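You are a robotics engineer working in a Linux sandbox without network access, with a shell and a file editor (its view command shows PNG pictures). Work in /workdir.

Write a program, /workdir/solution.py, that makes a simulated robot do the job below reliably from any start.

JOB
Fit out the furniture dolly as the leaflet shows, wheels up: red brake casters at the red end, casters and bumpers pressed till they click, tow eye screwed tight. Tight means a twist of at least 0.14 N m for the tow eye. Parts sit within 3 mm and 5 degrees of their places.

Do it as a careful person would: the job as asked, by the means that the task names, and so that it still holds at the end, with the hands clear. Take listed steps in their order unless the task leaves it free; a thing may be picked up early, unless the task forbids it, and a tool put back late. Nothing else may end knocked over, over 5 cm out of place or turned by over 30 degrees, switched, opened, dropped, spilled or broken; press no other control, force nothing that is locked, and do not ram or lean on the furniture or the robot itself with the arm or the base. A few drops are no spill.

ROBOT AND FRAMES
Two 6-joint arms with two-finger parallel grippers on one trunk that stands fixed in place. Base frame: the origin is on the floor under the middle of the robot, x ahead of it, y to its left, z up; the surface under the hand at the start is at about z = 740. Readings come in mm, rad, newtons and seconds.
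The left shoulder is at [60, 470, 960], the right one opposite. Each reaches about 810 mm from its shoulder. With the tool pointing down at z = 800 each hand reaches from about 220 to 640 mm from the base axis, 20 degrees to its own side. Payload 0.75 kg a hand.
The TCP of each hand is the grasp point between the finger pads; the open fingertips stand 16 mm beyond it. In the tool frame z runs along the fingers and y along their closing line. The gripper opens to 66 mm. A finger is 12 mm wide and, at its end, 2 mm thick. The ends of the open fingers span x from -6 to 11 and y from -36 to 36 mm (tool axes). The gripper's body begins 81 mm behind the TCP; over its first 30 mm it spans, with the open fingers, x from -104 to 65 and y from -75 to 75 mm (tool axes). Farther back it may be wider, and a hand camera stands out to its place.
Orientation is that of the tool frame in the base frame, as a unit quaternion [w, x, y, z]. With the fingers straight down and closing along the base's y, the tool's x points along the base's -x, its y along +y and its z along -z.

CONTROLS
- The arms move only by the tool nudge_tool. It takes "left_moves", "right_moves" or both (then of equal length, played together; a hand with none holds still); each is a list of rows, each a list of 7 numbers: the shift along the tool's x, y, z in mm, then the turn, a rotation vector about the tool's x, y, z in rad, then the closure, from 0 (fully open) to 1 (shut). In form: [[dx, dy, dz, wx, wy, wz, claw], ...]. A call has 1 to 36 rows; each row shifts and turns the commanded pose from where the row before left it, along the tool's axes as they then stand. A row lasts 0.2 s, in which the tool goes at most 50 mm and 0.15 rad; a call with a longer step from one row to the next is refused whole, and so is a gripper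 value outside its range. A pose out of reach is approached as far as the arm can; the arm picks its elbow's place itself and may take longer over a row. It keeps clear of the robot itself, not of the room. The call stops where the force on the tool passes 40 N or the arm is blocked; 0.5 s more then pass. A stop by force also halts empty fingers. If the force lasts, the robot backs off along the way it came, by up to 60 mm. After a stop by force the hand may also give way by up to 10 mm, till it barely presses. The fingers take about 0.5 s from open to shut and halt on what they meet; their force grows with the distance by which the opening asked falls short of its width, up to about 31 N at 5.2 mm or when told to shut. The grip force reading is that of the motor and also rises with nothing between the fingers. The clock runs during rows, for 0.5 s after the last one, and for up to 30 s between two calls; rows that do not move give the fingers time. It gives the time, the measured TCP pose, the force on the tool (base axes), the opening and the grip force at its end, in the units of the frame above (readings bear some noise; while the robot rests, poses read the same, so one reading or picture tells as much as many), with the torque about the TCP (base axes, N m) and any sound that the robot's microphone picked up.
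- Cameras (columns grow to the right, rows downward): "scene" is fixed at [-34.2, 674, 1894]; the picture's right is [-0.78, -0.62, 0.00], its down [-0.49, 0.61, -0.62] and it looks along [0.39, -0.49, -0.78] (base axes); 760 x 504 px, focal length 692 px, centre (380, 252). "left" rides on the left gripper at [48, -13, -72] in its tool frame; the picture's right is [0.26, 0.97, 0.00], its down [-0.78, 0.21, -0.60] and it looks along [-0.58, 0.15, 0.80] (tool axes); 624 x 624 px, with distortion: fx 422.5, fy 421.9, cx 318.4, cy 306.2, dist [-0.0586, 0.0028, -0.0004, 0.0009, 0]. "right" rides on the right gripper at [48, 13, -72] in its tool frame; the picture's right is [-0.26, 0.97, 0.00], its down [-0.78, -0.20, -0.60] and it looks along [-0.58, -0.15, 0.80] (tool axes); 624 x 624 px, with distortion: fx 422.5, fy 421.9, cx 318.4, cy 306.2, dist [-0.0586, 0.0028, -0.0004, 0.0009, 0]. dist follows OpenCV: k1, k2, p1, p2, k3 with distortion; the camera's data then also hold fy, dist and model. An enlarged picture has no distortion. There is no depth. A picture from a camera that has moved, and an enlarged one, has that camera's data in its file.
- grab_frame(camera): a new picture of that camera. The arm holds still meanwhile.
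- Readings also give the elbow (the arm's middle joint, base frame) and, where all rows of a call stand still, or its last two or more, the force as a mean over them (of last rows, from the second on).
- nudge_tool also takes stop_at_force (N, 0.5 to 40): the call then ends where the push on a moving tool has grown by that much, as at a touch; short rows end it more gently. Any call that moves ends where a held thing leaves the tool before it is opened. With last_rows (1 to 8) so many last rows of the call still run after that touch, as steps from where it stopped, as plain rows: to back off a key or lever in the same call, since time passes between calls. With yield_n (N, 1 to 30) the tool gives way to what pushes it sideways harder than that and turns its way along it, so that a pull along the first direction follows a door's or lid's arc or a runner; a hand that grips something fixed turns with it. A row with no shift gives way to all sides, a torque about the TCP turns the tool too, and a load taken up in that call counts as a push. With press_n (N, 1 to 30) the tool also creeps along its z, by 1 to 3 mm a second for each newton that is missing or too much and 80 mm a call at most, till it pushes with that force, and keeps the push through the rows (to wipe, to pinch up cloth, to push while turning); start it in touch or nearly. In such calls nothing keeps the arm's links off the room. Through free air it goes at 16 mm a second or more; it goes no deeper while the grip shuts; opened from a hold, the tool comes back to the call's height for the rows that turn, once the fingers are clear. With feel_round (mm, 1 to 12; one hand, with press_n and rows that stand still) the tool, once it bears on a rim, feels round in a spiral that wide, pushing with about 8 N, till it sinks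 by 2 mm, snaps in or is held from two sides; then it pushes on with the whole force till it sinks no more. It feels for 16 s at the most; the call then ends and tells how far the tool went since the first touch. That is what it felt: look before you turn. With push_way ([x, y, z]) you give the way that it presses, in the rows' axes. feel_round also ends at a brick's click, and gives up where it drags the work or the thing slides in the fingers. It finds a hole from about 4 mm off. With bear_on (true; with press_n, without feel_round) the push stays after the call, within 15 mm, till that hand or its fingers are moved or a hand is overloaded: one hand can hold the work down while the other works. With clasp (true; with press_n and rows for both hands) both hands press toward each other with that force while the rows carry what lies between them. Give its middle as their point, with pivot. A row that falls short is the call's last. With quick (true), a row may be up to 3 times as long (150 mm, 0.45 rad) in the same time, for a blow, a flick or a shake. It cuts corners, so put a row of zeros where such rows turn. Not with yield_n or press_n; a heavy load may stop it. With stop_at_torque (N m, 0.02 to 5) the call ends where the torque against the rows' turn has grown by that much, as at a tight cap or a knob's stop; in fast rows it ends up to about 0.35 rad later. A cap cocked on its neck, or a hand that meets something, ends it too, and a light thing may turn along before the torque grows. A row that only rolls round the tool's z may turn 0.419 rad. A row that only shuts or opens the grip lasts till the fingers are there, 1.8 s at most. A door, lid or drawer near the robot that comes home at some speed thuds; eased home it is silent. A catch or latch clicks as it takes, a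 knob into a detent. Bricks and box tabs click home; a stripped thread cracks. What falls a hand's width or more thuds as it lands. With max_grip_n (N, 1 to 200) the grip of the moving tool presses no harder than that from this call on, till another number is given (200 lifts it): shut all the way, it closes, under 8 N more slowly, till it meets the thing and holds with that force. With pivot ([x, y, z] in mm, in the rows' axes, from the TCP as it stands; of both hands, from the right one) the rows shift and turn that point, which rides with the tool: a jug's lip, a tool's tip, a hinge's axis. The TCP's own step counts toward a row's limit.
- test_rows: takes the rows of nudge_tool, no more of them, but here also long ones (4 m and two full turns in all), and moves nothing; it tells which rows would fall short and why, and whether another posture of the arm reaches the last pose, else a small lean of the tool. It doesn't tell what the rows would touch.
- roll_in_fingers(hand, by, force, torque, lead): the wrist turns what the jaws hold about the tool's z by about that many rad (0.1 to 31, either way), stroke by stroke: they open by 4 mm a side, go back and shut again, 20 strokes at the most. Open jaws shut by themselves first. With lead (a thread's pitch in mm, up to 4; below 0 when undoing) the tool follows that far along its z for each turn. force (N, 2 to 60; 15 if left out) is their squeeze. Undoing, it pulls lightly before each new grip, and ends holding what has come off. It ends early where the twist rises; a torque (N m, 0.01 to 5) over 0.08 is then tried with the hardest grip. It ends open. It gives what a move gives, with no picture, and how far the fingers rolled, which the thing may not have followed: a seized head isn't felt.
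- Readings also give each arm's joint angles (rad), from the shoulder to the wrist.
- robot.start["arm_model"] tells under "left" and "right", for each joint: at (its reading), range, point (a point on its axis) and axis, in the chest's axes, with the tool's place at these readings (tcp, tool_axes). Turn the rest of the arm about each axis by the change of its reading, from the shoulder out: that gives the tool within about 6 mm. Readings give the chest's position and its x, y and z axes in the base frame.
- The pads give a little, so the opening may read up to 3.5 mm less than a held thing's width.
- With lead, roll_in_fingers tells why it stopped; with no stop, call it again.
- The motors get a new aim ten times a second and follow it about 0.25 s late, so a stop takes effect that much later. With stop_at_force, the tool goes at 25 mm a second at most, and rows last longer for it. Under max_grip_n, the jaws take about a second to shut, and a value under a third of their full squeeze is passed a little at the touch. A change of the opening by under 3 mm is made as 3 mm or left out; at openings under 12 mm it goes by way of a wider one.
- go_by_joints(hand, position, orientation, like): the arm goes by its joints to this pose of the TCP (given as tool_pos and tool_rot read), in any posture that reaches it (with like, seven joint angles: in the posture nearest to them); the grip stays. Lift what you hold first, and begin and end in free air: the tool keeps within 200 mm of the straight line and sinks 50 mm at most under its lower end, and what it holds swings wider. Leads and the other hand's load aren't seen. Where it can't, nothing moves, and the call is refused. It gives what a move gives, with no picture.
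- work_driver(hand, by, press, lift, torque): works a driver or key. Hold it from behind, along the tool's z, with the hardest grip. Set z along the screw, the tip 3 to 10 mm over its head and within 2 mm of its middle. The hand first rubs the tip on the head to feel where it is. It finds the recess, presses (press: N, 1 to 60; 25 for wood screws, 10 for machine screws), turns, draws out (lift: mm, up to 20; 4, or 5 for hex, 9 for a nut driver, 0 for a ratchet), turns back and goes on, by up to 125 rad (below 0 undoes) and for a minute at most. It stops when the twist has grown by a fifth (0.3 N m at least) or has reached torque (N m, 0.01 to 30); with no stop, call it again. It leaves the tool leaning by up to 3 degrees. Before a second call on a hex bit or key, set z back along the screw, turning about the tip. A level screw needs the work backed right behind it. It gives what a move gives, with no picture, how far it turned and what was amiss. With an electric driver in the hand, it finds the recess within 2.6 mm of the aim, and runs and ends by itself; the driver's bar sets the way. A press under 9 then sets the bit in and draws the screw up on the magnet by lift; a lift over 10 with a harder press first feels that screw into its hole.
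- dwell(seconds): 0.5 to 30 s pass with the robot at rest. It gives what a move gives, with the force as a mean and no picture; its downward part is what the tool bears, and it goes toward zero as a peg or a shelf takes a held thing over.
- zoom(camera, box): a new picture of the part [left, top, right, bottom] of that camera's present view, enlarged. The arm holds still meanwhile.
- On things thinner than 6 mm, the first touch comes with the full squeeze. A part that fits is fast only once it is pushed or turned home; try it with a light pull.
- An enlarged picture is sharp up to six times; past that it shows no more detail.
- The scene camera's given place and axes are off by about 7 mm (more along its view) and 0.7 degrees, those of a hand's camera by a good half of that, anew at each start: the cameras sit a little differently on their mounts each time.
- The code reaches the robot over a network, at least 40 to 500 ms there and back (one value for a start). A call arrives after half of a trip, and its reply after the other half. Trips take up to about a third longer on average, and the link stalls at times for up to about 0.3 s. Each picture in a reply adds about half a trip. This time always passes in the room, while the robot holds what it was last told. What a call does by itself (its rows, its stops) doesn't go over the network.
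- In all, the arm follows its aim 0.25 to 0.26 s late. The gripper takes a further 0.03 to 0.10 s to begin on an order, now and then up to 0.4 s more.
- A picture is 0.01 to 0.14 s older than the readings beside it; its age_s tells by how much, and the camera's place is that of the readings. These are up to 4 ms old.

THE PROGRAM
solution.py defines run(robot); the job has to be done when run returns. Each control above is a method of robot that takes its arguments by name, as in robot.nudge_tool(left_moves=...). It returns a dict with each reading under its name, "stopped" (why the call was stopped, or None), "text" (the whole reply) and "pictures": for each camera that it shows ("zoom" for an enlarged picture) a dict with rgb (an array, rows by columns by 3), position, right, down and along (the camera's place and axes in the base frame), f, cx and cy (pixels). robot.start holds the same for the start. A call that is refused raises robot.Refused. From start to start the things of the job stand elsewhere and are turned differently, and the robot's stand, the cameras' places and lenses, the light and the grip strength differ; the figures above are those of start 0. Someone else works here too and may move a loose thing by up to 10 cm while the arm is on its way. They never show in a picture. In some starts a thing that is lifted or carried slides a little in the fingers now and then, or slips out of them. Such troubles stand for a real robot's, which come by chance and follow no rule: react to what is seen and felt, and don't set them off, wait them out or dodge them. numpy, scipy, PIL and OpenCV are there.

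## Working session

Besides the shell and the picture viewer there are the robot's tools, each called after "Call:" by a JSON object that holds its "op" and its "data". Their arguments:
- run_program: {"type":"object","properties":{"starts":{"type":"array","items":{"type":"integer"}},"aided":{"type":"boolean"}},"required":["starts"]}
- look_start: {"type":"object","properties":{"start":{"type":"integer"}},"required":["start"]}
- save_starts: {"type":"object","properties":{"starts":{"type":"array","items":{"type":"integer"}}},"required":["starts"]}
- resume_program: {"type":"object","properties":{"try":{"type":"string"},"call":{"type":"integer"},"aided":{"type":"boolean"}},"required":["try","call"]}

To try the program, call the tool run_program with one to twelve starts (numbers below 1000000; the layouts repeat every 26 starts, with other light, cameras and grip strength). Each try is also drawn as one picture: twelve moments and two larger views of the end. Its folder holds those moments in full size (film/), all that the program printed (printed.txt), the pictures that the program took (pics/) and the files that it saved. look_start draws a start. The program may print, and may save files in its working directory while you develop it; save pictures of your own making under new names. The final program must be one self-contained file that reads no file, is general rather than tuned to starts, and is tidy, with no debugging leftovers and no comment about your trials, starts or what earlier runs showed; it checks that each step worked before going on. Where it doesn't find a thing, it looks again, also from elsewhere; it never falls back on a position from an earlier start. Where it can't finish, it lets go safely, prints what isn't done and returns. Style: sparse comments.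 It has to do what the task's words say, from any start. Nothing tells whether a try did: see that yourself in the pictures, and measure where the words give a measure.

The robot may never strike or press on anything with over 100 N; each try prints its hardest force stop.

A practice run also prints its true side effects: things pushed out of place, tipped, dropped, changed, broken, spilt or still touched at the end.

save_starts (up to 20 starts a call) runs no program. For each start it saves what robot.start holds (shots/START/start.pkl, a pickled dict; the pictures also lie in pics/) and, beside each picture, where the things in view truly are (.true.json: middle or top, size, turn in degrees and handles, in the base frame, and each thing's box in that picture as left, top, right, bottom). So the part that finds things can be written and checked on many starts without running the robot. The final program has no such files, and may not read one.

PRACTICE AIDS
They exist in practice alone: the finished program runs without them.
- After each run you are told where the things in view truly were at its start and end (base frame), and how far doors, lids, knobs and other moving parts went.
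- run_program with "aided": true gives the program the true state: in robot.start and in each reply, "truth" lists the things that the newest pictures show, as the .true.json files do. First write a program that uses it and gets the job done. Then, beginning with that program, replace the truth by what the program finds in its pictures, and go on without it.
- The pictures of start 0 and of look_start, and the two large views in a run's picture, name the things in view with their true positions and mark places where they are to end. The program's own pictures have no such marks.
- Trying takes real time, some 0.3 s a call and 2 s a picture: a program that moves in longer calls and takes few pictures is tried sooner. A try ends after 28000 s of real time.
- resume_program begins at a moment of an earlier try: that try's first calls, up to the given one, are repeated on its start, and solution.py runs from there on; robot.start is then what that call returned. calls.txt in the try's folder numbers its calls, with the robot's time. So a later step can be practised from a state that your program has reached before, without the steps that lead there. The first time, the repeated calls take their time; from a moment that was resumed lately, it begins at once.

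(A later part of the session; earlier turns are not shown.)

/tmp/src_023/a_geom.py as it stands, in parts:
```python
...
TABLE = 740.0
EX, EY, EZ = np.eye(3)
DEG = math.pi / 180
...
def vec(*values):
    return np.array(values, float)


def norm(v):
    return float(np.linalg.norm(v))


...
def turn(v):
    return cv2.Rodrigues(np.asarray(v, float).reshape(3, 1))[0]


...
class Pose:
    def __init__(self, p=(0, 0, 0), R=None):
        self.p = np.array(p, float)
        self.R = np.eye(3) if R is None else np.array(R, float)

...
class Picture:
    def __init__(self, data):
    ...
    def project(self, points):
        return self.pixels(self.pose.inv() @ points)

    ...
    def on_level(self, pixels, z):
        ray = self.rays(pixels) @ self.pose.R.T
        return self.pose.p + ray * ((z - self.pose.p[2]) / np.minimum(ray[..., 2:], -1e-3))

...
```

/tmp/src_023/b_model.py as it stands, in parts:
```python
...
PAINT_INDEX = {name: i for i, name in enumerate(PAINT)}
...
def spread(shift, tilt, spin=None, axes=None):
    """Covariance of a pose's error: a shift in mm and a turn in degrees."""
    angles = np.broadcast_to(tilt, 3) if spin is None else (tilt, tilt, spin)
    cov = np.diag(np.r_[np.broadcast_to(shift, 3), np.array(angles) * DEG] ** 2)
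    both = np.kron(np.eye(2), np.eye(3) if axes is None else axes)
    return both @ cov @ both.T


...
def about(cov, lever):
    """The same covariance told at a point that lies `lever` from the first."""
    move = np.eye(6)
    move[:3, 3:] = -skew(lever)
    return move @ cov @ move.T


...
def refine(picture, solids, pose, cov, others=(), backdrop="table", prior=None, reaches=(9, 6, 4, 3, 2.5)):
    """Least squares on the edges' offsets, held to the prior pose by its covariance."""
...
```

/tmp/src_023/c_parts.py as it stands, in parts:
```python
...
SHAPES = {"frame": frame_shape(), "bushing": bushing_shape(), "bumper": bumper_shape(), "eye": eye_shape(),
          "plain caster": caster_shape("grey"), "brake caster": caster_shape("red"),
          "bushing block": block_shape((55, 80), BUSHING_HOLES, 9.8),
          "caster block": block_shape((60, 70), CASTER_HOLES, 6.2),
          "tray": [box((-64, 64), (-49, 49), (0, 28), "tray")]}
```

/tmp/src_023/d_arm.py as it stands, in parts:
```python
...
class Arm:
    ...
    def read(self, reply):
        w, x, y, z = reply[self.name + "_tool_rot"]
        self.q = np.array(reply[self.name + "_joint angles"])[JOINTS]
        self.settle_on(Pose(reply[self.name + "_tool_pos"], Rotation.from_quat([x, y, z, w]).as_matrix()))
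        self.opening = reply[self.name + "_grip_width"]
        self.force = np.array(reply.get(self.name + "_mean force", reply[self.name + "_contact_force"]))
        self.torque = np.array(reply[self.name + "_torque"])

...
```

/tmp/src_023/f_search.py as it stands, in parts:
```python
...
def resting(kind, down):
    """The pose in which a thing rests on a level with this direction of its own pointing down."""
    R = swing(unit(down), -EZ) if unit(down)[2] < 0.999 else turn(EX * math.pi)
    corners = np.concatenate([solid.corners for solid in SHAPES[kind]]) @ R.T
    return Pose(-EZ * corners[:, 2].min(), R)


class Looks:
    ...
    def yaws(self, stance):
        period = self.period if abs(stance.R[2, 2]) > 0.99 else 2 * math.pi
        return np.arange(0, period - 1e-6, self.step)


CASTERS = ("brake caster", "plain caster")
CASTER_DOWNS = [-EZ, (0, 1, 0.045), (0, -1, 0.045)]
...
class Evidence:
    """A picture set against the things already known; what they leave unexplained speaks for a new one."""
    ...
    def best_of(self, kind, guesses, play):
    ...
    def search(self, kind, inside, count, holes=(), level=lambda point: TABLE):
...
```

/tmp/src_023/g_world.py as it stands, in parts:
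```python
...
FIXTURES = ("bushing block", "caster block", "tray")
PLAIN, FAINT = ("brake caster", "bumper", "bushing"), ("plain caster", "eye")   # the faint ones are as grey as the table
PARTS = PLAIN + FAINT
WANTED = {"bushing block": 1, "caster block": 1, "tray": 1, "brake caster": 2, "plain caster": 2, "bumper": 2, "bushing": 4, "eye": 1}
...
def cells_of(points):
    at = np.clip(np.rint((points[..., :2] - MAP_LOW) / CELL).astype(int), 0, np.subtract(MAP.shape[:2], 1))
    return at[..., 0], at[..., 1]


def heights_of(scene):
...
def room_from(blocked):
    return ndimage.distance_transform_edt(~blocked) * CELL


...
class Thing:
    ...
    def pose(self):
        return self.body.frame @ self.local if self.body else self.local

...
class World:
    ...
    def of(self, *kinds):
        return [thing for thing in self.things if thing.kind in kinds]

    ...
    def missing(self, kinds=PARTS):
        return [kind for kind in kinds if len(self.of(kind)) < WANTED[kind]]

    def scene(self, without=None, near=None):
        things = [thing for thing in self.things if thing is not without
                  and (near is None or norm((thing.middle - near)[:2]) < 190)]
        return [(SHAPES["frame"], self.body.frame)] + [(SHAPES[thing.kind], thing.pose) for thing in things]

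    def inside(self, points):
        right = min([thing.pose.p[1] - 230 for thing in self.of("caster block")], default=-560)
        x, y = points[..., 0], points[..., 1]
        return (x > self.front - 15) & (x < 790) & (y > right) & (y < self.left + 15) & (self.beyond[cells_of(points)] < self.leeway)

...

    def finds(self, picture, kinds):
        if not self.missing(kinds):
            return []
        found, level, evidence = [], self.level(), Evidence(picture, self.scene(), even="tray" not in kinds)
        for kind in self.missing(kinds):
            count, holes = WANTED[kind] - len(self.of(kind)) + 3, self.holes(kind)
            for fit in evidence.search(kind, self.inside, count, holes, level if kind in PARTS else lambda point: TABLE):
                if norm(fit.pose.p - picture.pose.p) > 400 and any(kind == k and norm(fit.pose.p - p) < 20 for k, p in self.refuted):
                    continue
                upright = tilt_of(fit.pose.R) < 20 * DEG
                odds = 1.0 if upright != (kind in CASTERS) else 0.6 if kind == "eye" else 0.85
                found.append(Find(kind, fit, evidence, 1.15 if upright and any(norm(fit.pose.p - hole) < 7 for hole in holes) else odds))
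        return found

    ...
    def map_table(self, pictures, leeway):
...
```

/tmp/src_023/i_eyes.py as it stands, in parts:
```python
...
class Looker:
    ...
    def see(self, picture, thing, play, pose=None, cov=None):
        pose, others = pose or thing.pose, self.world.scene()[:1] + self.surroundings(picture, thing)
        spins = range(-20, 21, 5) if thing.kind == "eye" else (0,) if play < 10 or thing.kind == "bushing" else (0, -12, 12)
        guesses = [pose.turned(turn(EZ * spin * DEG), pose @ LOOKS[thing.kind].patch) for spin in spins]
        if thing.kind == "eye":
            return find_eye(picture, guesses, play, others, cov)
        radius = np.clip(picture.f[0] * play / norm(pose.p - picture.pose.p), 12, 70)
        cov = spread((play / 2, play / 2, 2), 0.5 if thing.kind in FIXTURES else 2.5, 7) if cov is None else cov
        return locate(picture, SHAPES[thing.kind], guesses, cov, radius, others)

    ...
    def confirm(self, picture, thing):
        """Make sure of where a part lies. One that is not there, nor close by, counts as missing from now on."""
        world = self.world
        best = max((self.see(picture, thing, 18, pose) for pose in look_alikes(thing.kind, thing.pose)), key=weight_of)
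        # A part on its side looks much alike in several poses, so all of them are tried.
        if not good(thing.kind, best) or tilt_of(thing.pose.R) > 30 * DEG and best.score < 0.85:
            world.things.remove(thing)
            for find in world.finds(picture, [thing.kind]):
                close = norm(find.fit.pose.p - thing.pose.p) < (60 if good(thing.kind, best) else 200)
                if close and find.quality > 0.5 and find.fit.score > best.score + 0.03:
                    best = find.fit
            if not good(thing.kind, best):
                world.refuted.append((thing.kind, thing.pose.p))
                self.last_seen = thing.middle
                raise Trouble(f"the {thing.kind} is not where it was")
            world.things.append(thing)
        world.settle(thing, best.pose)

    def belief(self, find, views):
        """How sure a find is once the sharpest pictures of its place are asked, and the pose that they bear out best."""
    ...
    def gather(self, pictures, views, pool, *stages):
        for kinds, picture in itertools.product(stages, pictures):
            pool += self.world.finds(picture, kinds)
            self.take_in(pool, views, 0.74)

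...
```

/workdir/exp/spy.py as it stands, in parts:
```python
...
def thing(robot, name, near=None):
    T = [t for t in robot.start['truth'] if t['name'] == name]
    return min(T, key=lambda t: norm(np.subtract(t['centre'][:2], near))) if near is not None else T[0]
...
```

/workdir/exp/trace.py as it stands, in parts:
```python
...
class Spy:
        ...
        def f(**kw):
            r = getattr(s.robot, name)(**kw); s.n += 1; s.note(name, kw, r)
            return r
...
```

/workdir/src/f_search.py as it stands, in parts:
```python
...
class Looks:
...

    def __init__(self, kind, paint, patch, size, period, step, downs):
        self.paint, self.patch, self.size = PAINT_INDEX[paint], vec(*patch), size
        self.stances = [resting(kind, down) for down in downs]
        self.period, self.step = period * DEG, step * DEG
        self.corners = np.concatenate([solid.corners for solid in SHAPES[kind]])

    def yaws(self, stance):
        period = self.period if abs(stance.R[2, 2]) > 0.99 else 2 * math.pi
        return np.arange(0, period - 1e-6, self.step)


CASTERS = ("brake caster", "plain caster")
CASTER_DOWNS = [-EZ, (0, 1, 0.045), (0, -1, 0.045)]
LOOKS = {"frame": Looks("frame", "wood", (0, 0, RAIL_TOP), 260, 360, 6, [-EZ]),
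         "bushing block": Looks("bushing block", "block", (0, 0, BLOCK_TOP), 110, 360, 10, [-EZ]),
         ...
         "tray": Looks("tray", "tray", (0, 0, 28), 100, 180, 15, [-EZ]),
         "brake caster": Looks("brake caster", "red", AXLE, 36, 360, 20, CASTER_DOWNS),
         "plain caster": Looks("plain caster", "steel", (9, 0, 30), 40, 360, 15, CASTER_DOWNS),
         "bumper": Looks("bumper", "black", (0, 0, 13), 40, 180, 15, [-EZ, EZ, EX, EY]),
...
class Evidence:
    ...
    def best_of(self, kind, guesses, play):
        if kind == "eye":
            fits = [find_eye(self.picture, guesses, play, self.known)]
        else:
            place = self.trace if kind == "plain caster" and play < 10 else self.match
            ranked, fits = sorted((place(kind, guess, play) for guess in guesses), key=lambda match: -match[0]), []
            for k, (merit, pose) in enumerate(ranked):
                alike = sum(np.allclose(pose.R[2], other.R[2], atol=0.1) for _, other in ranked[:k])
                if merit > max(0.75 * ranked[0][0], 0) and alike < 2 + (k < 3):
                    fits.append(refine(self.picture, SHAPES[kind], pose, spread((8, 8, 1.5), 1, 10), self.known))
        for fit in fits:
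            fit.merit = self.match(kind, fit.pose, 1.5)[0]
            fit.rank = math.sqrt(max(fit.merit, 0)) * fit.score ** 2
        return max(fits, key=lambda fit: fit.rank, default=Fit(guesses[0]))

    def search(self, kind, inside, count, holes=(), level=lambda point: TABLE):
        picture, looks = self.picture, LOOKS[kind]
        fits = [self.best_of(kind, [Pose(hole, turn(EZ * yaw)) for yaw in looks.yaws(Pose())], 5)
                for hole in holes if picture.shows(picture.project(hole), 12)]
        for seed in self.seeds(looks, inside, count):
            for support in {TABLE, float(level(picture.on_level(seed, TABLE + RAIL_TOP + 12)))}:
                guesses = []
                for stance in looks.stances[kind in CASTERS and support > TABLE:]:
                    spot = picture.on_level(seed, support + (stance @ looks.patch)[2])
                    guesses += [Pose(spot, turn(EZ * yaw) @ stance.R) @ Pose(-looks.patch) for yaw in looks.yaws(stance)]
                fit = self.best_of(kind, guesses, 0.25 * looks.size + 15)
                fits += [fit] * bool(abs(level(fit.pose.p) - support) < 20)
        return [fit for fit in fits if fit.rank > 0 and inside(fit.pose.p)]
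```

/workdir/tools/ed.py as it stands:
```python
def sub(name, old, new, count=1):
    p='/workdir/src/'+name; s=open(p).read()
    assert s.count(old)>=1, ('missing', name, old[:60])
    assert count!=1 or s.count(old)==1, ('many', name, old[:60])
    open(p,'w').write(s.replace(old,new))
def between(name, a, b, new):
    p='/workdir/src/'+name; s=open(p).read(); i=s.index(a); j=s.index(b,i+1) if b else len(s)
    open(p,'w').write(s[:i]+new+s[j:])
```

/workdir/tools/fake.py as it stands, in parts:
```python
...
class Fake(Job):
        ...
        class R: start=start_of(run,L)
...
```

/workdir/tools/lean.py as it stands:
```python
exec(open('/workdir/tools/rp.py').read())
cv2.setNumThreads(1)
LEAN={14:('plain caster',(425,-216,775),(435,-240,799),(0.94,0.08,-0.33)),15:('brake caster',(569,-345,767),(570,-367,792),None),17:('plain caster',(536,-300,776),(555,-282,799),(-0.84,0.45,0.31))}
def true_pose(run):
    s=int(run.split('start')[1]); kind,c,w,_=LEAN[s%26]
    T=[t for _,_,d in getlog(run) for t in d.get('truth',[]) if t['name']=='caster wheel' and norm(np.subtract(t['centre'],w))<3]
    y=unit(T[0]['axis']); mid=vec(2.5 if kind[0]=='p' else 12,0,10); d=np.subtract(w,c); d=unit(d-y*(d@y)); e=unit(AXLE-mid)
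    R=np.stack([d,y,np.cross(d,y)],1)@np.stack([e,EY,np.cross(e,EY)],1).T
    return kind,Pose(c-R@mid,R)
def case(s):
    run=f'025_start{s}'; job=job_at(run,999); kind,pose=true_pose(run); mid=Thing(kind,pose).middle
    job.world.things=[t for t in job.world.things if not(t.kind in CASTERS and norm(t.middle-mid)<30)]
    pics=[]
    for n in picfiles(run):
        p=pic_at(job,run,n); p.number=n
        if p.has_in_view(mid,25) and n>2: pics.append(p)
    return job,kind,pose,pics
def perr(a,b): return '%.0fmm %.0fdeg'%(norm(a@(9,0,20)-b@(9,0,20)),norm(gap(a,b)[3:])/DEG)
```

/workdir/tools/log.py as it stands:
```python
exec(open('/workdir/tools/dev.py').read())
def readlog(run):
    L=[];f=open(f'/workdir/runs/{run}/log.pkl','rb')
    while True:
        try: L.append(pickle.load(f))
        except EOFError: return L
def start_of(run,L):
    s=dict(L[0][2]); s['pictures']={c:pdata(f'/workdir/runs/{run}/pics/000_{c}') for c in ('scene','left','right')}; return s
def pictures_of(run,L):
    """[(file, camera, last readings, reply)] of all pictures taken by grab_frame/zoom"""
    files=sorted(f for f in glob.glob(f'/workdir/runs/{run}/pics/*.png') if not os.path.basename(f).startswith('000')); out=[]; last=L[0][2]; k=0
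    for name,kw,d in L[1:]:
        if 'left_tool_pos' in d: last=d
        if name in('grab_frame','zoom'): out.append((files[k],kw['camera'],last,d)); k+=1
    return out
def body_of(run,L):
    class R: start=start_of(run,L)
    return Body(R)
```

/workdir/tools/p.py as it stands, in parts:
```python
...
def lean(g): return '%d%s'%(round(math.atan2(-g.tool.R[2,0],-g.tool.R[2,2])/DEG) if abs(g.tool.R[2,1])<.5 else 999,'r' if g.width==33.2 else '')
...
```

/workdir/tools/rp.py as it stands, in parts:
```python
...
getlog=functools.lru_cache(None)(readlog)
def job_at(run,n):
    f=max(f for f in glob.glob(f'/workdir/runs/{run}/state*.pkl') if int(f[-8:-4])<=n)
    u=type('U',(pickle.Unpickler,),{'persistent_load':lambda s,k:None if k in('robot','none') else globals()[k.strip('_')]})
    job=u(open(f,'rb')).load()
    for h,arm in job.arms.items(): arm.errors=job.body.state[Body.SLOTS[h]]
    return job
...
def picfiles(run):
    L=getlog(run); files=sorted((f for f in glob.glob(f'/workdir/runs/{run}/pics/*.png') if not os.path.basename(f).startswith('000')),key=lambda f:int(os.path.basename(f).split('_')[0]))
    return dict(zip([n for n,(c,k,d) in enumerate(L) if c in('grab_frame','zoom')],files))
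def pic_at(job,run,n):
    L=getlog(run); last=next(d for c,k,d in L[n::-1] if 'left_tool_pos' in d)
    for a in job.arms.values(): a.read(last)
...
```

```bash
cd /workdir; cat tools/rp.py tools/fake.py; cat > /tmp/l2.py <<'EOF'
exec(open('/workdir/tools/lean.py').read())
for s in map(int,sys.argv[1:]):
    run=f'025_start{s}'; job=job_at(run,999); kind,pose=true_pose(run)
    T={}
    for _,_,d in getlog(run):
        for t in d.get('truth',[]): T[(t['name'],tuple(np.round(np.array(t.get('centre',t.get('top')))/8)))]=t
    print(s,kind,np.round(pose.p),'missing',job.world.missing(WANTED))
    for t in job.world.things:
        if t.kind in CASTERS or (s==69 and t.kind=='bushing'): print('   ',t.kind,np.round(t.pose.p),np.round(-t.pose.R[2],2))
    if s==69: print([(t['name'],t.get('centre')) for t in T.values() if 'bush' in t['name']])
EOF
python3 /tmp/l2.py 43 69
```

```text
exec(open('/workdir/tools/log.py').read())
import functools
getlog=functools.lru_cache(None)(readlog)
def job_at(run,n):
    f=max(f for f in glob.glob(f'/workdir/runs/{run}/state*.pkl') if int(f[-8:-4])<=n)
    u=type('U',(pickle.Unpickler,),{'persistent_load':lambda s,k:None if k in('robot','none') else globals()[k.strip('_')]})
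    job=u(open(f,'rb')).load()
    for h,arm in job.arms.items(): arm.errors=job.body.state[Body.SLOTS[h]]
    return job
@functools.lru_cache(None)
def picfiles(run):
    L=getlog(run); files=sorted((f for f in glob.glob(f'/workdir/runs/{run}/pics/*.png') if not os.path.basename(f).startswith('000')),key=lambda f:int(os.path.basename(f).split('_')[0]))
    return dict(zip([n for n,(c,k,d) in enumerate(L) if c in('grab_frame','zoom')],files))
def pic_at(job,run,n):
    L=getlog(run); last=next(d for c,k,d in L[n::-1] if 'left_tool_pos' in d)
    for a in job.arms.values(): a.read(last)
    return job.body.develop(L[n][1]['camera'],pdata(picfiles(run)[n]))
def truth_at(run,n,name=''):
    return [t for t in getlog(run)[n][2].get('truth',[]) if name in t['name']]
exec(open('/workdir/tools/log.py').read())
cv2.setNumThreads(1)
KIND={'dolly frame':'frame','caster bushing':'bushing','end bumper':'bumper','tow eye':'eye','scrap tray':'tray'}
MID={'frame':(0,0,20),'bushing':(0,0,-9),'bumper':(0,0,13),'eye':(0,0,14.5),'plain caster':(2.5,0,10),'brake caster':(12,0,10),'tray':(0,0,14),'bushing block':(0,0,17),'caster block':(0,0,17)}
class Fake(Job):
    """replays the pictures of a survey-data run"""
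    def __init__(s,run):
        L=readlog(run)
        class R: start=start_of(run,L)
        super().__init__(R); s.shots=pictures_of(run,L); s.k=0; s.extra=0
        T={}
        for _,_,d in L:
            for t in d.get('truth',[]): T[(t['name'],tuple(np.round(np.array(t['centre'])/10)))]=t
        s.T=[dict(t,kind=KIND.get(t['name'],t['name'])) for t in T.values() if KIND.get(t['name'],t['name']) in MID]
        s.body.photo=s.photo
    def goto(s,k):
        s.k=k
        for a in s.arms.values(): a.read(s.shots[k][2])
    def send(s,places,hands=HANDS):
        if places is PARK: s.goto(0)
    def travel(s,arm,goal,opening=None):
        d=[norm(goal.p-x[2][arm.name+'_tool_pos'])+100*norm(rotvec(goal.R.T@qR(x[2][arm.name+'_tool_rot']))) if x[1]==arm.name else 1e9 for x in s.shots]
        s.extra+=min(d)>45; s.goto(int(np.argmin(d)))
    def photo(s,camera,box=None):
        if box is not None: s.k+=1
        f,c=s.shots[s.k][:2]; assert c==camera,(c,camera)
        p=s.body.develop(c,pdata(f)); p.number=s.k; return p
    def error(s,kind,pose):
        c=pose@MID[kind]; d,k=min([(norm(c-t['centre']),k) for k,t in enumerate(s.T) if t['kind']==kind]+[(999,0)]); t=s.T[k]
        per={'bumper':180,'eye':180,'caster block':180,'tray':180}.get(kind,360)
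        dy=0 if kind=='bushing' else (pose.yaw/DEG-t['yaw']+per/2)%per-per/2
        return d,dy,tilt_of(pose.R)/DEG-(t.get('tilt') or 0)
    def report(s):
        bad=[]; worst=0
        for kind,pose in [('frame',s.body.frame)]+[(t.kind,t.pose) for t in s.world.things]:
            d,dy,dt=s.error(kind,pose)
            if d>10 and kind!='tray' or abs(dy)>8 and kind!='tray' or abs(dt)>7: bad.append('%s d%.0f yaw%.0f tilt%.0f'%(kind,d,dy,dt))
        return 'frame %.1f missing %s edges %.0f %.0f extra %d %s'%(s.error('frame',s.body.frame)[0],s.world.missing(WANTED),s.world.front,s.world.left,s.extra,bad)
STARTS=[26,34,53,54,55,56,57,58,59,61,62,63]
43 plain caster [ 531. -305.  769.] missing []
    brake caster [ 650. -230.  774.] [ 0.01 -0.   -1.  ]
    brake caster [ 618. -294.  774.] [ 0.01  0.   -1.  ]
    plain caster [ 578. -195.  774.] [-0.01 -0.01 -1.  ]
    plain caster [618. 141. 756.] [-0.    1.    0.04]
69 plain caster [ 531. -305.  769.] missing ['plain caster', 'bushing']
    bushing [347. -52. 766.] [-0.  0. -1.]
    brake caster [ 619. -291.  775.] [ 0.07 -0.   -1.  ]
    brake caster [ 652. -228.  775.] [ 0.02  0.   -1.  ]
    bushing [373. 291. 767.] [-0.  0. -1.]
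    bushing [394. 226. 766.] [ 0.01  0.03 -1.  ]
    plain caster [ 576. -193.  777.] [ 0.05  0.01 -1.  ]
[('caster bushing', [340.0, -53.0, 759.0]), ('caster bushing', [366.0, 289.0, 759.0]), ('caster bushing', [385.0, 225.0, 759.0]), ('caster bushing', [612.0, 304.0, 759.0]), ('bushing block', [553.0, 207.0, 757.0])]
```

```bash
cd /workdir; cp -r src /tmp/src_024; cat > /tmp/e1.py <<'EOF'
exec(open('/workdir/tools/ed.py').read())
sub('f_search','''    def __init__(self, kind, paint, patch, size, period, step, downs):
        self.paint, self.patch, self.size = PAINT_INDEX[paint], vec(*patch), size
        self.stances = [resting(kind, down) for down in downs]
''','''    def __init__(self, kind, paint, patch, size, period, step, downs, propped=()):
        self.paint, self.patch, self.size = PAINT_INDEX[paint], vec(*patch), size
        self.stances, self.propped = ([resting(kind, down) for down in ways] for ways in (downs, propped))
''')
sub('f_search','''        return np.arange(0, period - 1e-6, self.step)
''','''        return np.arange(0, period - 1e-6, self.step)

    def leans(self, pose):
        return bool(self.propped) and all(pose.R[2] @ stance.R[2] < math.cos(12 * DEG) for stance in self.stances)
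''')
sub('f_search','''LOOKS = {"frame"''','''CASTER_LEANS = [turn(EZ * way * DEG) @ vec(math.sin(tilt * DEG), 0, -math.cos(tilt * DEG))
                for tilt, ways in ((33, (-90, -35, 0, 35, 90)), (62, (-100, -60, -20, 20, 60, 100))) for way in ways]
LOOKS = {"frame"''')
sub('f_search','36, 360, 20, CASTER_DOWNS)','36, 360, 20, CASTER_DOWNS, CASTER_LEANS)')
sub('f_search','40, 360, 15, CASTER_DOWNS)','40, 360, 15, CASTER_DOWNS, CASTER_LEANS)')
sub('f_search','''                    fits.append(refine(self.picture, SHAPES[kind], pose, spread((8, 8, 1.5), 1, 10), self.known))
''','''                    leans = LOOKS[kind].leans(pose)
                    for _ in range(1 + leans):
                        cov = about(spread((8, 8, 3), 12), -pose.R @ LOOKS[kind].patch) if leans else spread((8, 8, 1.5), 1, 10)
                        fit = refine(self.picture, SHAPES[kind], pose, cov, self.known)
                        pose = fit.pose
                    fits.append(fit)
''')
sub('f_search','''    def search(self, kind, inside, count, holes=(), level=lambda point: TABLE):''','''    def search(self, kind, inside, count, holes=(), level=lambda point: TABLE, propped=False):''')
sub('f_search','''                for stance in looks.stances[kind in CASTERS and support > TABLE:]:''','''                for stance in looks.propped if propped else looks.stances[kind in CASTERS and support > TABLE:]:''')
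EOF
python3 /tmp/e1.py; cat tools/mk.sh; tools/mk.sh; cat > /tmp/l3.py <<'EOF'
exec(open('/workdir/tools/lean.py').read())
for s in map(int,sys.argv[1:]):
    job,kind,pose,pics=case(s); w=job.world; looks=LOOKS[kind]
    print(s,kind,np.round(-pose.R[2],2))
    for p in pics:
        ev=Evidence(p,w.scene()); t0=time.process_time()
        seeds=ev.seeds(looks,w.inside,8); px=p.project(pose@looks.patch); dist=norm(pose.p-p.pose.p)
        d=[round(norm(x-px)*dist/p.f[0]) for x in seeds]
        if not d: continue
        k=int(np.argmin(d)); seed=seeds[k]; guesses=[]
        for stance in looks.propped:
            spot = p.on_level(seed, TABLE + (stance @ looks.patch)[2])
            guesses += [Pose(spot, turn(EZ * yaw) @ stance.R) @ Pose(-looks.patch) for yaw in looks.yaws(stance)]
        fit=ev.best_of(kind,guesses,25)
        print('  ',p.number,p.camera,'scale %.1f seed#%d %dmm score %.2f/%d merit %.0f'%(p.f[0]/dist,k,d[k],fit.score,fit.count,fit.merit),perr(fit.pose,pose),'%.1fs'%(time.process_time()-t0),flush=True)
EOF
(python3 /tmp/l3.py 40 41 43 > /tmp/o1 &  python3 /tmp/l3.py 66 67 69 > /tmp/o2; wait); cat /tmp/o1 /tmp/o2
```

```text
#!/bin/bash
# mk.sh [python line...] : dev build
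cd /workdir; cat src/[a-x]_*.py exp/trace.py > solution.py; for l in "$@"; do echo "$l" >> solution.py; done; python3 -m py_compile solution.py; python3 -m pyflakes solution.py 2>/dev/null | head
40 plain caster [ 0.4   0.33 -0.85]
66 plain caster [ 0.4   0.33 -0.85]Traceback (most recent call last):
  File "/tmp/e1.py", line 2, in <module>
    sub('f_search','''    def __init__(self, kind, paint, patch, size, period, step, downs):
    ~~~^^^^^^^^^^^^^^^^^^^^^^^^^^^^^^^^^^^^^^^^^^^^^^^^^^^^^^^^^^^^^^^^^^^^^^^^^^^^^^^^^^^^^
            self.paint, self.patch, self.size = PAINT_INDEX[paint], vec(*patch), size
            ^^^^^^^^^^^^^^^^^^^^^^^^^^^^^^^^^^^^^^^^^^^^^^^^^^^^^^^^^^^^^^^^^^^^^^^^^
    ...<3 lines>...
            self.stances, self.propped = ([resting(kind, down) for down in ways] for ways in (downs, propped))
            ^^^^^^^^^^^^^^^^^^^^^^^^^^^^^^^^^^^^^^^^^^^^^^^^^^^^^^^^^^^^^^^^^^^^^^^^^^^^^^^^^^^^^^^^^^^^^^^^^^
    ''')
    ^^^^
  File "<string>", line 2, in sub
FileNotFoundError: [Errno 2] No such file or directory: '/workdir/src/f_search'
Traceback (most recent call last):
  File "/tmp/l3.py", line 11, in <module>
    for stance in looks.propped:
                  ^^^^^^^^^^^^^
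AttributeError: 'Looks' object has no attribute 'propped'
Traceback (most recent call last):
  File "/tmp/l3.py", line 11, in <module>
    for stance in looks.propped:
                  ^^^^^^^^^^^^^
AttributeError: 'Looks' object has no attribute 'propped'
```

```bash
cd /workdir; cat tools/ed.py; sed -i "s/sub('f_search'/sub('f_search.py'/" /tmp/e1.py; python3 /tmp/e1.py; (python3 /tmp/l3.py 40 41 43 > /tmp/o1 &  python3 /tmp/l3.py 66 67 69 > /tmp/o2; wait); cat /tmp/o1 /tmp/o2
```

```text
def sub(name, old, new, count=1):
    p='/workdir/src/'+name; s=open(p).read()
    assert s.count(old)>=1, ('missing', name, old[:60])
    assert count!=1 or s.count(old)==1, ('many', name, old[:60])
    open(p,'w').write(s.replace(old,new))
def between(name, a, b, new):
    p='/workdir/src/'+name; s=open(p).read(); i=s.index(a); j=s.index(b,i+1) if b else len(s)
    open(p,'w').write(s[:i]+new+s[j:])
40 plain caster [ 0.4   0.33 -0.85]
   3 scene scale 1.2 seed#3 13mm score 0.59/53 merit 300 3mm 1deg 1.3s
   4 scene scale 1.6 seed#7 22mm score 0.56/66 merit 340 2mm 1deg 1.4s
   13 left scale 1.0 seed#2 125mm score 0.53/17 merit 2287 233mm 115deg 1.6s
   28 right scale 1.2 seed#3 20mm score 0.79/30 merit 461 2mm 2deg 1.5s
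   30 right scale 1.1 seed#2 14mm score 0.60/45 merit 668 2mm 3deg 1.4s
   36 right scale 1.6 seed#3 25mm score 0.66/126 merit 2357 2mm 4deg 1.5s
   38 right scale 1.4 seed#3 11mm score 0.58/97 merit 3013 2mm 4deg 1.4s
   40 right scale 1.3 seed#4 8mm score 0.78/82 merit 1847 4mm 4deg 1.4s
   42 right scale 1.2 seed#7 21mm score 0.72/16 merit 347 23mm 44deg 1.8s
   46 right scale 1.6 seed#1 24mm score 0.67/96 merit 1137 2mm 4deg 1.4s
   52 right scale 1.5 seed#2 17mm score 0.64/92 merit 1163 2mm 4deg 1.7s
   54 right scale 1.5 seed#3 23mm score 0.75/121 merit 1061 3mm 2deg 1.9s
   56 right scale 1.9 seed#1 31mm score 0.59/119 merit 1055 1mm 3deg 1.7s
   60 right scale 1.5 seed#3 19mm score 0.64/46 merit 999 4mm 5deg 2.0s
   62 right scale 1.9 seed#2 28mm score 0.65/139 merit 2036 1mm 4deg 1.6s
41 brake caster [ 0.55  0.28 -0.79]
   3 scene scale 1.2 seed#0 16mm score 0.87/99 merit 1335 18mm 1deg 1.0s
   26 right scale 1.1 seed#0 18mm score 0.80/91 merit 1441 2mm 1deg 1.1s
   28 right scale 1.3 seed#0 11mm score 0.63/79 merit 1246 2mm 2deg 1.1s
   30 right scale 1.1 seed#0 15mm score 0.71/80 merit 1491 4mm 4deg 1.1s
   38 right scale 0.9 seed#0 31mm score 0.98/73 merit 1736 4mm 3deg 1.3s
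   40 right scale 0.8 seed#0 17mm score 1.00/20 merit 590 17mm 13deg 1.4s
   44 right scale 1.9 seed#0 12mm score 0.64/134 merit 1299 3mm 5deg 1.8s
   48 right scale 1.5 seed#0 6mm score 0.68/79 merit 872 29mm 179deg 1.1s
   54 right scale 1.1 seed#0 21mm score 0.93/127 merit 1760 5mm 4deg 1.1s
   56 right scale 1.5 seed#0 20mm score 0.89/148 merit 1379 4mm 3deg 1.1s
   58 right scale 1.9 seed#0 16mm score 0.68/160 merit 1680 3mm 3deg 1.2s
   68 right scale 2.1 seed#0 23mm score 0.58/31 merit 570 58mm 166deg 1.2s
   70 right scale 2.7 seed#0 10mm score 0.42/48 merit 1021 56mm 170deg 1.5s
43 plain caster [ 0.42 -0.31 -0.85]
   3 scene scale 1.3 seed#0 209mm score 0.00/0 merit 0 368mm 78deg 1.3s
   26 right scale 1.1 seed#6 12mm score 0.76/83 merit 1788 5mm 1deg 1.8s
   28 right scale 1.3 seed#2 12mm score 0.76/74 merit 1067 5mm 2deg 1.6s
   30 right scale 1.1 seed#3 14mm score 0.76/69 merit 1404 6mm 17deg 1.7s
   38 right scale 1.0 seed#3 54mm score 0.00/0 merit 0 63mm 78deg 1.4s
   40 right scale 0.9 seed#3 23mm score 0.90/82 merit 1424 9mm 2deg 1.8s
   44 right scale 1.5 seed#1 22mm score 0.75/82 merit 955 8mm 11deg 1.5s
   50 right scale 0.9 seed#6 28mm score 0.88/82 merit 1565 12mm 3deg 1.6s
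   54 right scale 1.2 seed#6 2mm score 0.83/102 merit 2428 7mm 2deg 1.5s
   56 right scale 1.7 seed#4 14mm score 0.65/108 merit 1612 5mm 1deg 1.8s
   58 right scale 1.9 seed#2 20mm score 0.65/116 merit 1515 11mm 15deg 1.7s
   62 right scale 1.6 seed#6 22mm score 0.54/54 merit 1667 20mm 23deg 1.9s
   66 right scale 1.1 seed#6 51mm score 0.22/25 merit 625 22mm 38deg 1.4s
   68 right scale 1.4 seed#3 16mm score 0.63/82 merit 1739 8mm 2deg 1.5s
66 plain caster [ 0.4   0.33 -0.85]
   3 scene scale 1.1 seed#5 5mm score 0.72/59 merit 669 4mm 3deg 1.3s
   4 scene scale 1.3 seed#6 223mm score 0.00/0 merit 0 214mm 97deg 1.2s
   13 left scale 1.0 seed#6 81mm score 0.00/0 merit 0 208mm 97deg 1.3s
   28 right scale 1.2 seed#2 25mm score 0.64/18 merit 26 14mm 20deg 1.5s
   30 right scale 1.1 seed#3 16mm score 0.68/51 merit 694 4mm 1deg 1.4s
   36 right scale 1.6 seed#2 27mm score 0.70/126 merit 2520 3mm 5deg 1.5s
   38 right scale 1.4 seed#4 9mm score 0.56/85 merit 3058 3mm 5deg 1.5s
   40 right scale 1.3 seed#3 11mm score 0.78/86 merit 1738 8mm 2deg 1.4s
   42 right scale 1.1 seed#6 37mm score 0.52/19 merit 505 46mm 142deg 1.7s
   44 right scale 1.6 seed#1 27mm score 0.71/110 merit 1450 4mm 4deg 1.5s
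   46 right scale 1.4 seed#3 22mm score 0.79/78 merit 792 4mm 1deg 1.4s
   54 right scale 1.5 seed#5 20mm score 0.82/129 merit 1363 3mm 2deg 1.8s
   56 right scale 1.9 seed#3 29mm score 0.72/137 merit 1188 4mm 2deg 2.0s
   60 right scale 1.5 seed#4 12mm score 0.75/68 merit 1503 4mm 1deg 1.9s
   62 right scale 1.9 seed#2 29mm score 0.69/153 merit 2633 3mm 5deg 1.6s
67 brake caster [ 0.55  0.28 -0.79]
   3 scene scale 1.3 seed#0 22mm score 0.39/53 merit 659 22mm 112deg 1.5s
   26 right scale 1.1 seed#0 18mm score 0.74/86 merit 1583 12mm 3deg 1.1s
   28 right scale 1.3 seed#0 12mm score 0.72/89 merit 1191 4mm 2deg 1.0s
   30 right scale 1.1 seed#0 15mm score 0.78/88 merit 1447 11mm 3deg 1.1s
   38 right scale 0.9 seed#0 31mm score 0.97/62 merit 1310 24mm 5deg 1.1s
   40 right scale 0.9 seed#0 15mm score 0.86/21 merit 424 15mm 6deg 1.3s
   44 right scale 1.5 seed#0 6mm score 0.65/106 merit 911 7mm 9deg 1.1s
   48 right scale 1.8 seed#0 15mm score 0.80/119 merit 1149 2mm 2deg 1.2s
   50 right scale 1.6 seed#0 2mm score 0.72/111 merit 1157 3mm 1deg 1.1s
   61 right scale 1.5 seed#0 19mm score 0.81/124 merit 1851 3mm 2deg 1.4s
   63 right scale 1.5 seed#0 6mm score 0.69/102 merit 1033 2mm 0deg 1.2s
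69 plain caster [ 0.42 -0.31 -0.85]
   3 scene scale 1.3 seed#7 20mm score 0.70/52 merit 1308 42mm 172deg 1.6s
   4 scene scale 1.5 seed#6 45mm score 0.54/41 merit 326 25mm 32deg 1.4s
   26 right scale 1.2 seed#2 32mm score 0.74/78 merit 1863 11mm 18deg 1.6s
   28 right scale 1.4 seed#0 14mm score 0.77/73 merit 980 13mm 19deg 1.5s
   30 right scale 1.2 seed#2 31mm score 0.71/71 merit 1398 8mm 9deg 1.7s
   40 right scale 1.0 seed#3 25mm score 0.84/69 merit 862 12mm 1deg 1.7s
   62 right scale 1.1 seed#6 50mm score 0.00/0 merit 0 78mm 78deg 1.4s
   76 right scale 1.2 seed#3 49mm score 0.33/40 merit 415 17mm 32deg 1.5s
   78 right scale 1.7 seed#0 38mm score 0.70/106 merit 1617 11mm 14deg 1.6s
   80 right scale 2.0 seed#0 18mm score 0.79/126 merit 1827 11mm 14deg 1.7s
```

```bash
cd /workdir; cat > /tmp/e2.py <<'EOF'
exec(open('/workdir/tools/ed.py').read())
sub('g_world.py','''    def finds(self, picture, kinds):
        if not self.missing(kinds):
            return []
        found, level, evidence = [], self.level(), Evidence(picture, self.scene(), even="tray" not in kinds)
        for kind in self.missing(kinds):
            count, holes = WANTED[kind] - len(self.of(kind)) + 3, self.holes(kind)
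            for fit in evidence.search(kind, self.inside, count, holes, level if kind in PARTS else lambda point: TABLE):
''','''    def finds(self, picture, kinds, propped=False):
        """What a picture shows of the missing things: those that rest by themselves, or those propped against another."""
        kinds = [kind for kind in self.missing(kinds) if LOOKS[kind].propped or not propped]
        if not kinds:
            return []
        found, level, evidence = [], self.level(), Evidence(picture, self.scene(), even="tray" not in kinds)
        near = room_from(heights_of(self.scene()) > TABLE) < (55 if propped else np.inf)
        for kind in kinds:
            count, holes = WANTED[kind] - len(self.of(kind)) + 3 + propped, [] if propped else self.holes(kind)
            for fit in evidence.search(kind, lambda points: self.inside(points) & near[cells_of(points)], count, holes,
                                       level if kind in PARTS and not propped else lambda point: TABLE, propped):
''')
sub('i_eyes.py','''        for kinds, picture in itertools.product(stages, pictures):
            pool += self.world.finds(picture, kinds)
''','''        for kinds, propped, picture in itertools.product(stages, (False, True), pictures):
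            pool += self.world.finds(picture, kinds, propped)
''')
sub('i_eyes.py','''            for find in world.finds(picture, [thing.kind]):''','''            for find in world.finds(picture, [thing.kind]) + world.finds(picture, [thing.kind], True):''')
sub('i_eyes.py','''        cov = spread((play / 2, play / 2, 2), 0.5 if thing.kind in FIXTURES else 2.5, 7) if cov is None else cov
''','''        tilt = 0.5 if thing.kind in FIXTURES else 6 if LOOKS[thing.kind].leans(pose) else 2.5
        cov = spread((play / 2, play / 2, 2), tilt, 7) if cov is None else cov
''')
EOF
python3 /tmp/e2.py; cat tools/log.py; cat src/k_job.py
```

```text
exec(open('/workdir/tools/dev.py').read())
def readlog(run):
    L=[];f=open(f'/workdir/runs/{run}/log.pkl','rb')
    while True:
        try: L.append(pickle.load(f))
        except EOFError: return L
def start_of(run,L):
    s=dict(L[0][2]); s['pictures']={c:pdata(f'/workdir/runs/{run}/pics/000_{c}') for c in ('scene','left','right')}; return s
def pictures_of(run,L):
    """[(file, camera, last readings, reply)] of all pictures taken by grab_frame/zoom"""
    files=sorted(f for f in glob.glob(f'/workdir/runs/{run}/pics/*.png') if not os.path.basename(f).startswith('000')); out=[]; last=L[0][2]; k=0
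    for name,kw,d in L[1:]:
        if 'left_tool_pos' in d: last=d
        if name in('grab_frame','zoom'): out.append((files[k],kw['camera'],last,d)); k+=1
    return out
def body_of(run,L):
    class R: start=start_of(run,L)
    return Body(R)


# ---------------------------------------------------------------- the job

LEEWAY = 44.0                              # mm by which a block may end out of its place


    """A part is nowhere to be found."""


class Job(Fitter):
    def __init__(self, robot):
        super().__init__(robot)
        self.steps = leaflet_steps()

    def open_seats(self):
        return [seat for step in self.steps for seat in step if not seat.thing]

    def bring(self, thing, goals, finish, mounting=True):
        """Carry a part to one of the poses that `goals` gives and do `finish` there."""
        if thing not in map(self.carried, HANDS) and self.loads:
            self.empty_hands()
        for _ in range(9):
            if not self.loads:
                self.take(thing, goals, mounting)
            hand = next(iter(self.loads))
            arm = self.arms[hand]
            cost, step, pose, taken = Route(self.world, thing, goals(), mounting, self.loads[hand][1]).next(hand)
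            if not np.isfinite(cost):
                break
            self.make_room_for(arm)
            with contextlib.suppress(Slid):
                if step == "goal":
                    return finish(arm, pose)
                if step == "rest":
                    self.set_down(arm, pose)
                else:
                    self.hand_over(arm, pose, taken)
        raise Trouble(f"there is no way for the {thing.kind}")

    def cheapest(self, seat):
        frame = self.body.frame
        things = self.world.loose(seat.kind)
        begun = [thing for thing in things if seat.holds(thing, frame)]
        things = [thing for thing in things if thing in map(self.carried, HANDS)] or begun or things
        routes = [Route(self.world, thing, seat.goals(frame)) for thing in things]
        costs = [route.taking()[0] for route in routes]
        if min(costs) > RELAY + 1:
            costs = [route.first()[0] for route in routes]
        return min(costs) if borne(self.world, stacked([frame]), seat.point)[0] else np.inf, routes[np.argmin(costs)].thing

    def clear_away(self, things, area):
        world = self.world
        for thing in things:
            places = world.on_table(thing, avoid=area, count=30)
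            places += [pose for hole in world.holes(thing.kind) if world.block_under(hole) and not area[cells_of(hole)]
                       for pose in spun(Pose(hole), 30)]
            if not places:
                raise Trouble("there is no room on the table")
            self.bring(thing, lambda: places, self.set_down, mounting=False)

    def draw_near(self, eye):
        """Where no hand can hold the eye plumb, draw its block a little nearer by it; tells whether that was done."""
        world, shoulder = self.world, self.nearer_arm(eye.pose.p).shoulder
        block, toward = world.block_under(eye.pose.p), (shoulder - eye.pose.p) * (1, 1, 0)
        if not block or norm(toward) < 592 or norm(block.pose.p - block.home.p) > LEEWAY - 12:
            return False
        way = unit(toward) * min(norm(toward) - 560, LEEWAY - norm(block.pose.p - block.home.p))
        swept = widened(heights_of([(SHAPES[block.kind], block.pose.moved(way * share)) for share in (0.5, 1)]), 12) > TABLE
        self.clear_away([thing for thing in world.loose("bushing", "bumper") if not thing.body and not world.block_under(thing.pose.p)
                         and swept[cells_of(thing.pose @ part_points(thing.kind))].any()], swept)

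        def goals():
            """The ring ends in line with the arm, so that the fingers may lean as they take its faces."""
            poses = [eye.pose.moved(way).turned(turn(EZ * angle * DEG)) for angle in range(-75, 76, 5)]
            return [pose for pose in poses if abs(pose.R[:, 0] @ unit(way)) > math.cos(27 * DEG)]

        arm = self.grasp(eye, goals, False)
        start, poses = self.held_pose(arm), goals()
        end = poses[Relief(world.heights(eye)).cost(arm, poses, [self.loads[arm.name][1].narrowed()], 0).argmin()]
        end, grip = Pose(start.p + way, turn(EZ * (end.yaw - eye.pose.yaw)) @ start.R), self.loads[arm.name][1]
        path = [arm.solve(start.toward(end, share) @ grip.tool) for share in np.linspace(0, 1, 17)[1:]]
        self.push_along(arm, end, path, 0)
        world.settle(block, block.pose.moved((self.held_pose(arm).p - start.p) * (1, 1, 0)))
        self.let_go(arm, flat(*eye.pose.p[:2], self.held_pose(arm).yaw, eye.pose.p[2]))
        eye.failed.clear()
        return True

    def shift_frame(self, seat, cost):
        """Move the frame if that makes a seat much easier to fill; tells whether it did."""
        body, world, slot = self.body, self.world, Body.SLOTS["frame"]
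        here = body.state[slot].copy()
        for shift in itertools.islice(shifts_for(world, seat, [other for other in self.open_seats() if other is not seat]), 10):
            if shift.find_grips(world) > 10:
                continue
            body.state[slot] = (*shift.path[-1].p[:2], shift.path[-1].yaw)
            gain = min(cost, TOO_HARD) - self.cheapest(seat)[0] - RELAY * (1 + len(shift.in_the_way))
            body.state[slot] = here
            if gain > 0:
                self.clear_away(shift.in_the_way, shift.swept())
                self.slide_frame(shift)
                return True
        return False

    def next_seat(self, step):
        """The farthest seat first, so that nothing is in the way; of the bumpers the nearer, before the frame is moved."""
        def distance(seat):
            parts = self.world.loose(seat.kind)
            arms = [self.nearer_arm(thing.middle) for thing in parts]
            return min(norm(self.body.frame @ seat.point - arm.shoulder) for arm in arms)

        return (min if step[0].kind == "bumper" else max)((seat for seat in step if not seat.thing), key=distance)

    def fill_one(self, step):
        kind = step[0].kind
        if self.last_seen is not None:
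            self.search(PARTS, [], [])
        for _ in range(2):
            if not self.world.loose(kind):
                self.search([kind], [], [])
        if not self.world.loose(kind):
            raise Gone(f"no {kind} is to be found")
        seat = self.next_seat(step)
        cost, thing = self.cheapest(seat)
        if not self.loads and (kind == "eye" and self.draw_near(thing) or cost > 7.5 and self.shift_frame(seat, cost)):
            return
        if not borne(self.world, stacked([self.body.frame]), seat.point)[0]:
            raise Trouble("the frame overhangs the table")
        fit = {"bushing": self.drop_in, "eye": self.screw_in}.get(kind, self.press_home)

        def goals():
            return seat.goals(self.body.frame)

        # A part that already stands in its seat is worked on there, but taken out every third time.
        begun = not self.loads and seat.holds(thing, self.body.frame)
        seat.tries += begun
        if begun and kind == "eye":
            done = self.screw_on(thing, seat)
        elif begun and seat.tries % 3:
            done = fit(self.grasp(thing, goals, False), max(goals(), key=lambda goal: np.trace(goal.R.T @ thing.pose.R)), seat)
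        else:
            done = self.bring(thing, goals, lambda arm, goal: fit(arm, goal, seat))
        if done:
            seat.thing, thing.fitted = thing, True
            thing.place(flat(*seat.point[:2], (self.body.frame.inv() @ thing.pose).yaw, seat.point[2]), self.body)

    def come_up(self):
        body = self.body
        for hand, (thing, grip) in list(self.loads.items()):
            arm = self.arms[hand]
            body.play({arm: arm.still(2)})
            if arm.opening < grip.width - 4.5:
                self.last_seen = self.held_pose(arm).p * (1, 1, 0) + EZ * TABLE
                self.world.things.remove(thing)
                del self.loads[hand]
            elif arm.tool.p[2] < 870:
                self.lift(arm, 35)
        free = [arm for hand, arm in self.arms.items() if hand not in self.loads]
        body.follow({arm: [arm.tool.moved(EZ * np.clip(890 - arm.tool.p[2], 0, 60))] for arm in free})
        body.grip(OPENING, *free)

    def empty_hands(self):
        self.come_up()
        for hand in list(self.loads):
            self.lay_down(self.arms[hand])

    def lay_down(self, arm):
        thing, grip = self.loads[arm.name]
        stances = LOOKS[thing.kind].stances[thing.kind in CASTERS:] + [resting(thing.kind, -self.held_pose(arm).R[2])]
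        relief = Relief(self.world.heights(thing))
        back = [thing.pose] * bool(not thing.body or self.world.in_hole(thing, thing.pose))
        for poses in itertools.chain([back], (self.world.on_table(thing, [stance], arms=[arm]) for stance in stances)):
            cost = relief.cost(arm, poses, [grip.narrowed()])[:, 0] if poses else [np.inf]
            if np.isfinite(min(cost)):
                self.make_room_for(arm)
                with contextlib.suppress(Trouble):
                    return self.set_down(arm, poses[np.argmin(cost)])
                if not self.loads or arm.opening < grip.width - 4.5:
                    break
                self.lift(arm, 35)
        raise Trouble(f"the {thing.kind} cannot be put down")

    def work(self):
        try:
            self.survey()
        except Trouble:
            self.come_up()
            self.survey()
        for step in self.steps:
            for _ in range(6 + 4 * len(step)):
                if all(seat.thing for seat in step):
                    break
                try:
                    self.fill_one(step)
                except Trouble as trouble:
                    self.recover(trouble)
            if not all(seat.thing for seat in step):
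                return

    def recover(self, trouble):
        for _ in range(3):
            try:
                if isinstance(trouble, Lost):
                    self.come_up()
                    self.find_anew()
                    trouble = None
                return self.empty_hands()
            except Lost as lost:
                trouble = lost
            except Trouble:
                continue

    def withdraw(self):
        """End with empty hands, clear of the work. A part for which no place is found is lowered where it is."""
        with contextlib.suppress(Trouble):
            self.empty_hands()
        for arm in [self.arms[hand] for hand in self.loads]:
            held = self.held_pose(arm)
            with contextlib.suppress(Trouble):
                self.feel_down(arm, Pose((*held.p[:2], TABLE), held.R), 0, gently=True)
            self.let_go(arm, self.held_pose(arm))
        self.send(WAIT)


def run(robot):
    job = Job(robot)
    try:
        job.work()
    except (Trouble, Gone) as trouble:
        print("Stopped:", trouble)
    with contextlib.suppress(Trouble):
        job.withdraw()
    left = [seat.name for seat in job.open_seats()]
    print("Not done: " + "; ".join(left) if left else "The dolly is fitted out.")
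```

```bash
cd /workdir; cat > /tmp/l4.py <<'EOF'
exec(open('/workdir/tools/lean.py').read())
for s in map(int,sys.argv[1:]):
    run=f'025_start{s}'; job=job_at(run,999); kind,pose=true_pose(run); w=job.world; t0=time.process_time()
    L=getlog(run); ns=list(picfiles(run)); pics=[pic_at(job,run,n) for n in ns]
    k=[i for i,p in enumerate(pics) if p.camera=='right'][8]
    views=pics[1:k+1]; pool=[]
    w.things=[]; w.leeway=np.inf; w.beyond=w.beyond*0; w.front,w.left=240.,520.
    job.gather(views, views, pool, FIXTURES[:1], FIXTURES[1:], PLAIN); w.map_table(views,130); job.gather(views, views, pool, FAINT)
    print(s,kind,len(views),'missing',w.missing(WANTED),'cpu %.0f'%(time.process_time()-t0))
    for t in w.things:
        if t.kind in CASTERS+('eye',): print('   ',t.kind,np.round(t.pose.p),np.round(-t.pose.R[2],2),perr(t.pose,pose) if t.kind==kind else '')
    print('   pool',sorted([(round(float(job.belief(f,views)[0]),2),f.kind,np.round(f.middle).tolist()) for f in pool],reverse=True)[:3],flush=True)
EOF
(python3 /tmp/l4.py 40 41 43 > /tmp/o1 2>&1 &  python3 /tmp/l4.py 66 67 69 > /tmp/o2 2>&1; wait); cat /tmp/o1 /tmp/o2
```

```text
40 plain caster 21 missing ['plain caster'] cpu 264
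    brake caster [ 521. -255.  771.] [ 0.    0.01 -1.  ] 
    brake caster [ 522. -325.  770.] [-0.02 -0.01 -1.  ] 
    eye [558. 212. 773.] [-0.01  0.   -1.  ] 
    plain caster [ 423. -209.  769.] [ 0.46  0.33 -0.83] 1mm 3deg
   pool [(0.67, 'plain caster', [490.0, -379.0, 773.0]), (0.6, 'plain caster', [492.0, -405.0, 756.0]), (0.53, 'plain caster', [701.0, 35.0, 756.0])]
41 brake caster 21 missing [] cpu 43
    brake caster [ 570. -205.  773.] [ 0.06 -0.   -1.  ] 145mm 115deg
    brake caster [ 574. -325.  771.] [ 0.58  0.28 -0.76] 6mm 3deg
    plain caster [ 492. -205.  773.] [-0.  0. -1.] 
    plain caster [ 493. -274.  772.] [-0.02  0.01 -1.  ] 
    eye [603. 261. 773.] [ 0.01  0.   -1.  ] 
   pool []
43 plain caster 21 missing [] cpu 155
    brake caster [ 649. -230.  772.] [ 0.01  0.01 -1.  ] 
    brake caster [ 619. -292.  772.] [ 0. -0. -1.] 
    eye [610. 212. 776.] [-0.01  0.02 -1.  ] 
    plain caster [ 577. -195.  773.] [-0. -0. -1.] 103mm 96deg
    plain caster [ 536. -306.  768.] [ 0.39 -0.33 -0.86] 6mm 2deg
   pool []
66 plain caster 21 missing [] cpu 70
    brake caster [ 518. -258.  774.] [ 0.01 -0.   -1.  ] 
    brake caster [ 518. -329.  773.] [ 0.   -0.02 -1.  ] 
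    plain caster [ 467. -391.  757.] [-0.01 -1.    0.04] 180mm 147deg
    eye [557. 209. 773.] [-0.  0. -1.] 
    plain caster [ 420. -214.  765.] [ 0.39  0.32 -0.86] 5mm 1deg
   pool []
67 brake caster 21 missing [] cpu 75
    brake caster [ 573. -207.  772.] [ 0.02 -0.   -1.  ] 143mm 115deg
    brake caster [ 578. -330.  757.] [ 0.56  0.3  -0.77] 10mm 2deg
    plain caster [ 492. -275.  773.] [ 0.01  0.01 -1.  ] 
    eye [607. 262. 773.] [ 0.    0.01 -1.  ] 
    plain caster [ 492. -205.  773.] [-0.    0.01 -1.  ] 
   pool []
69 plain caster 21 missing ['tray', 'bushing'] cpu 86
    brake caster [ 620. -292.  772.] [ 0.02  0.01 -1.  ] 
    brake caster [ 652. -229.  772.] [ 0.02  0.01 -1.  ] 
    plain caster [ 578. -193.  773.] [ 0.05 -0.01 -1.  ] 105mm 95deg
    eye [613. 213. 775.] [-0.    0.02 -1.  ] 
    plain caster [ 537. -305.  769.] [ 0.45 -0.31 -0.84] 7mm 2deg
   pool [(0.69, 'tray', [534.0, -469.0, 754.0]), (0.67, 'tray', [536.0, -469.0, 753.0]), (0.64, 'tray', [536.0, -470.0, 753.0])]
```

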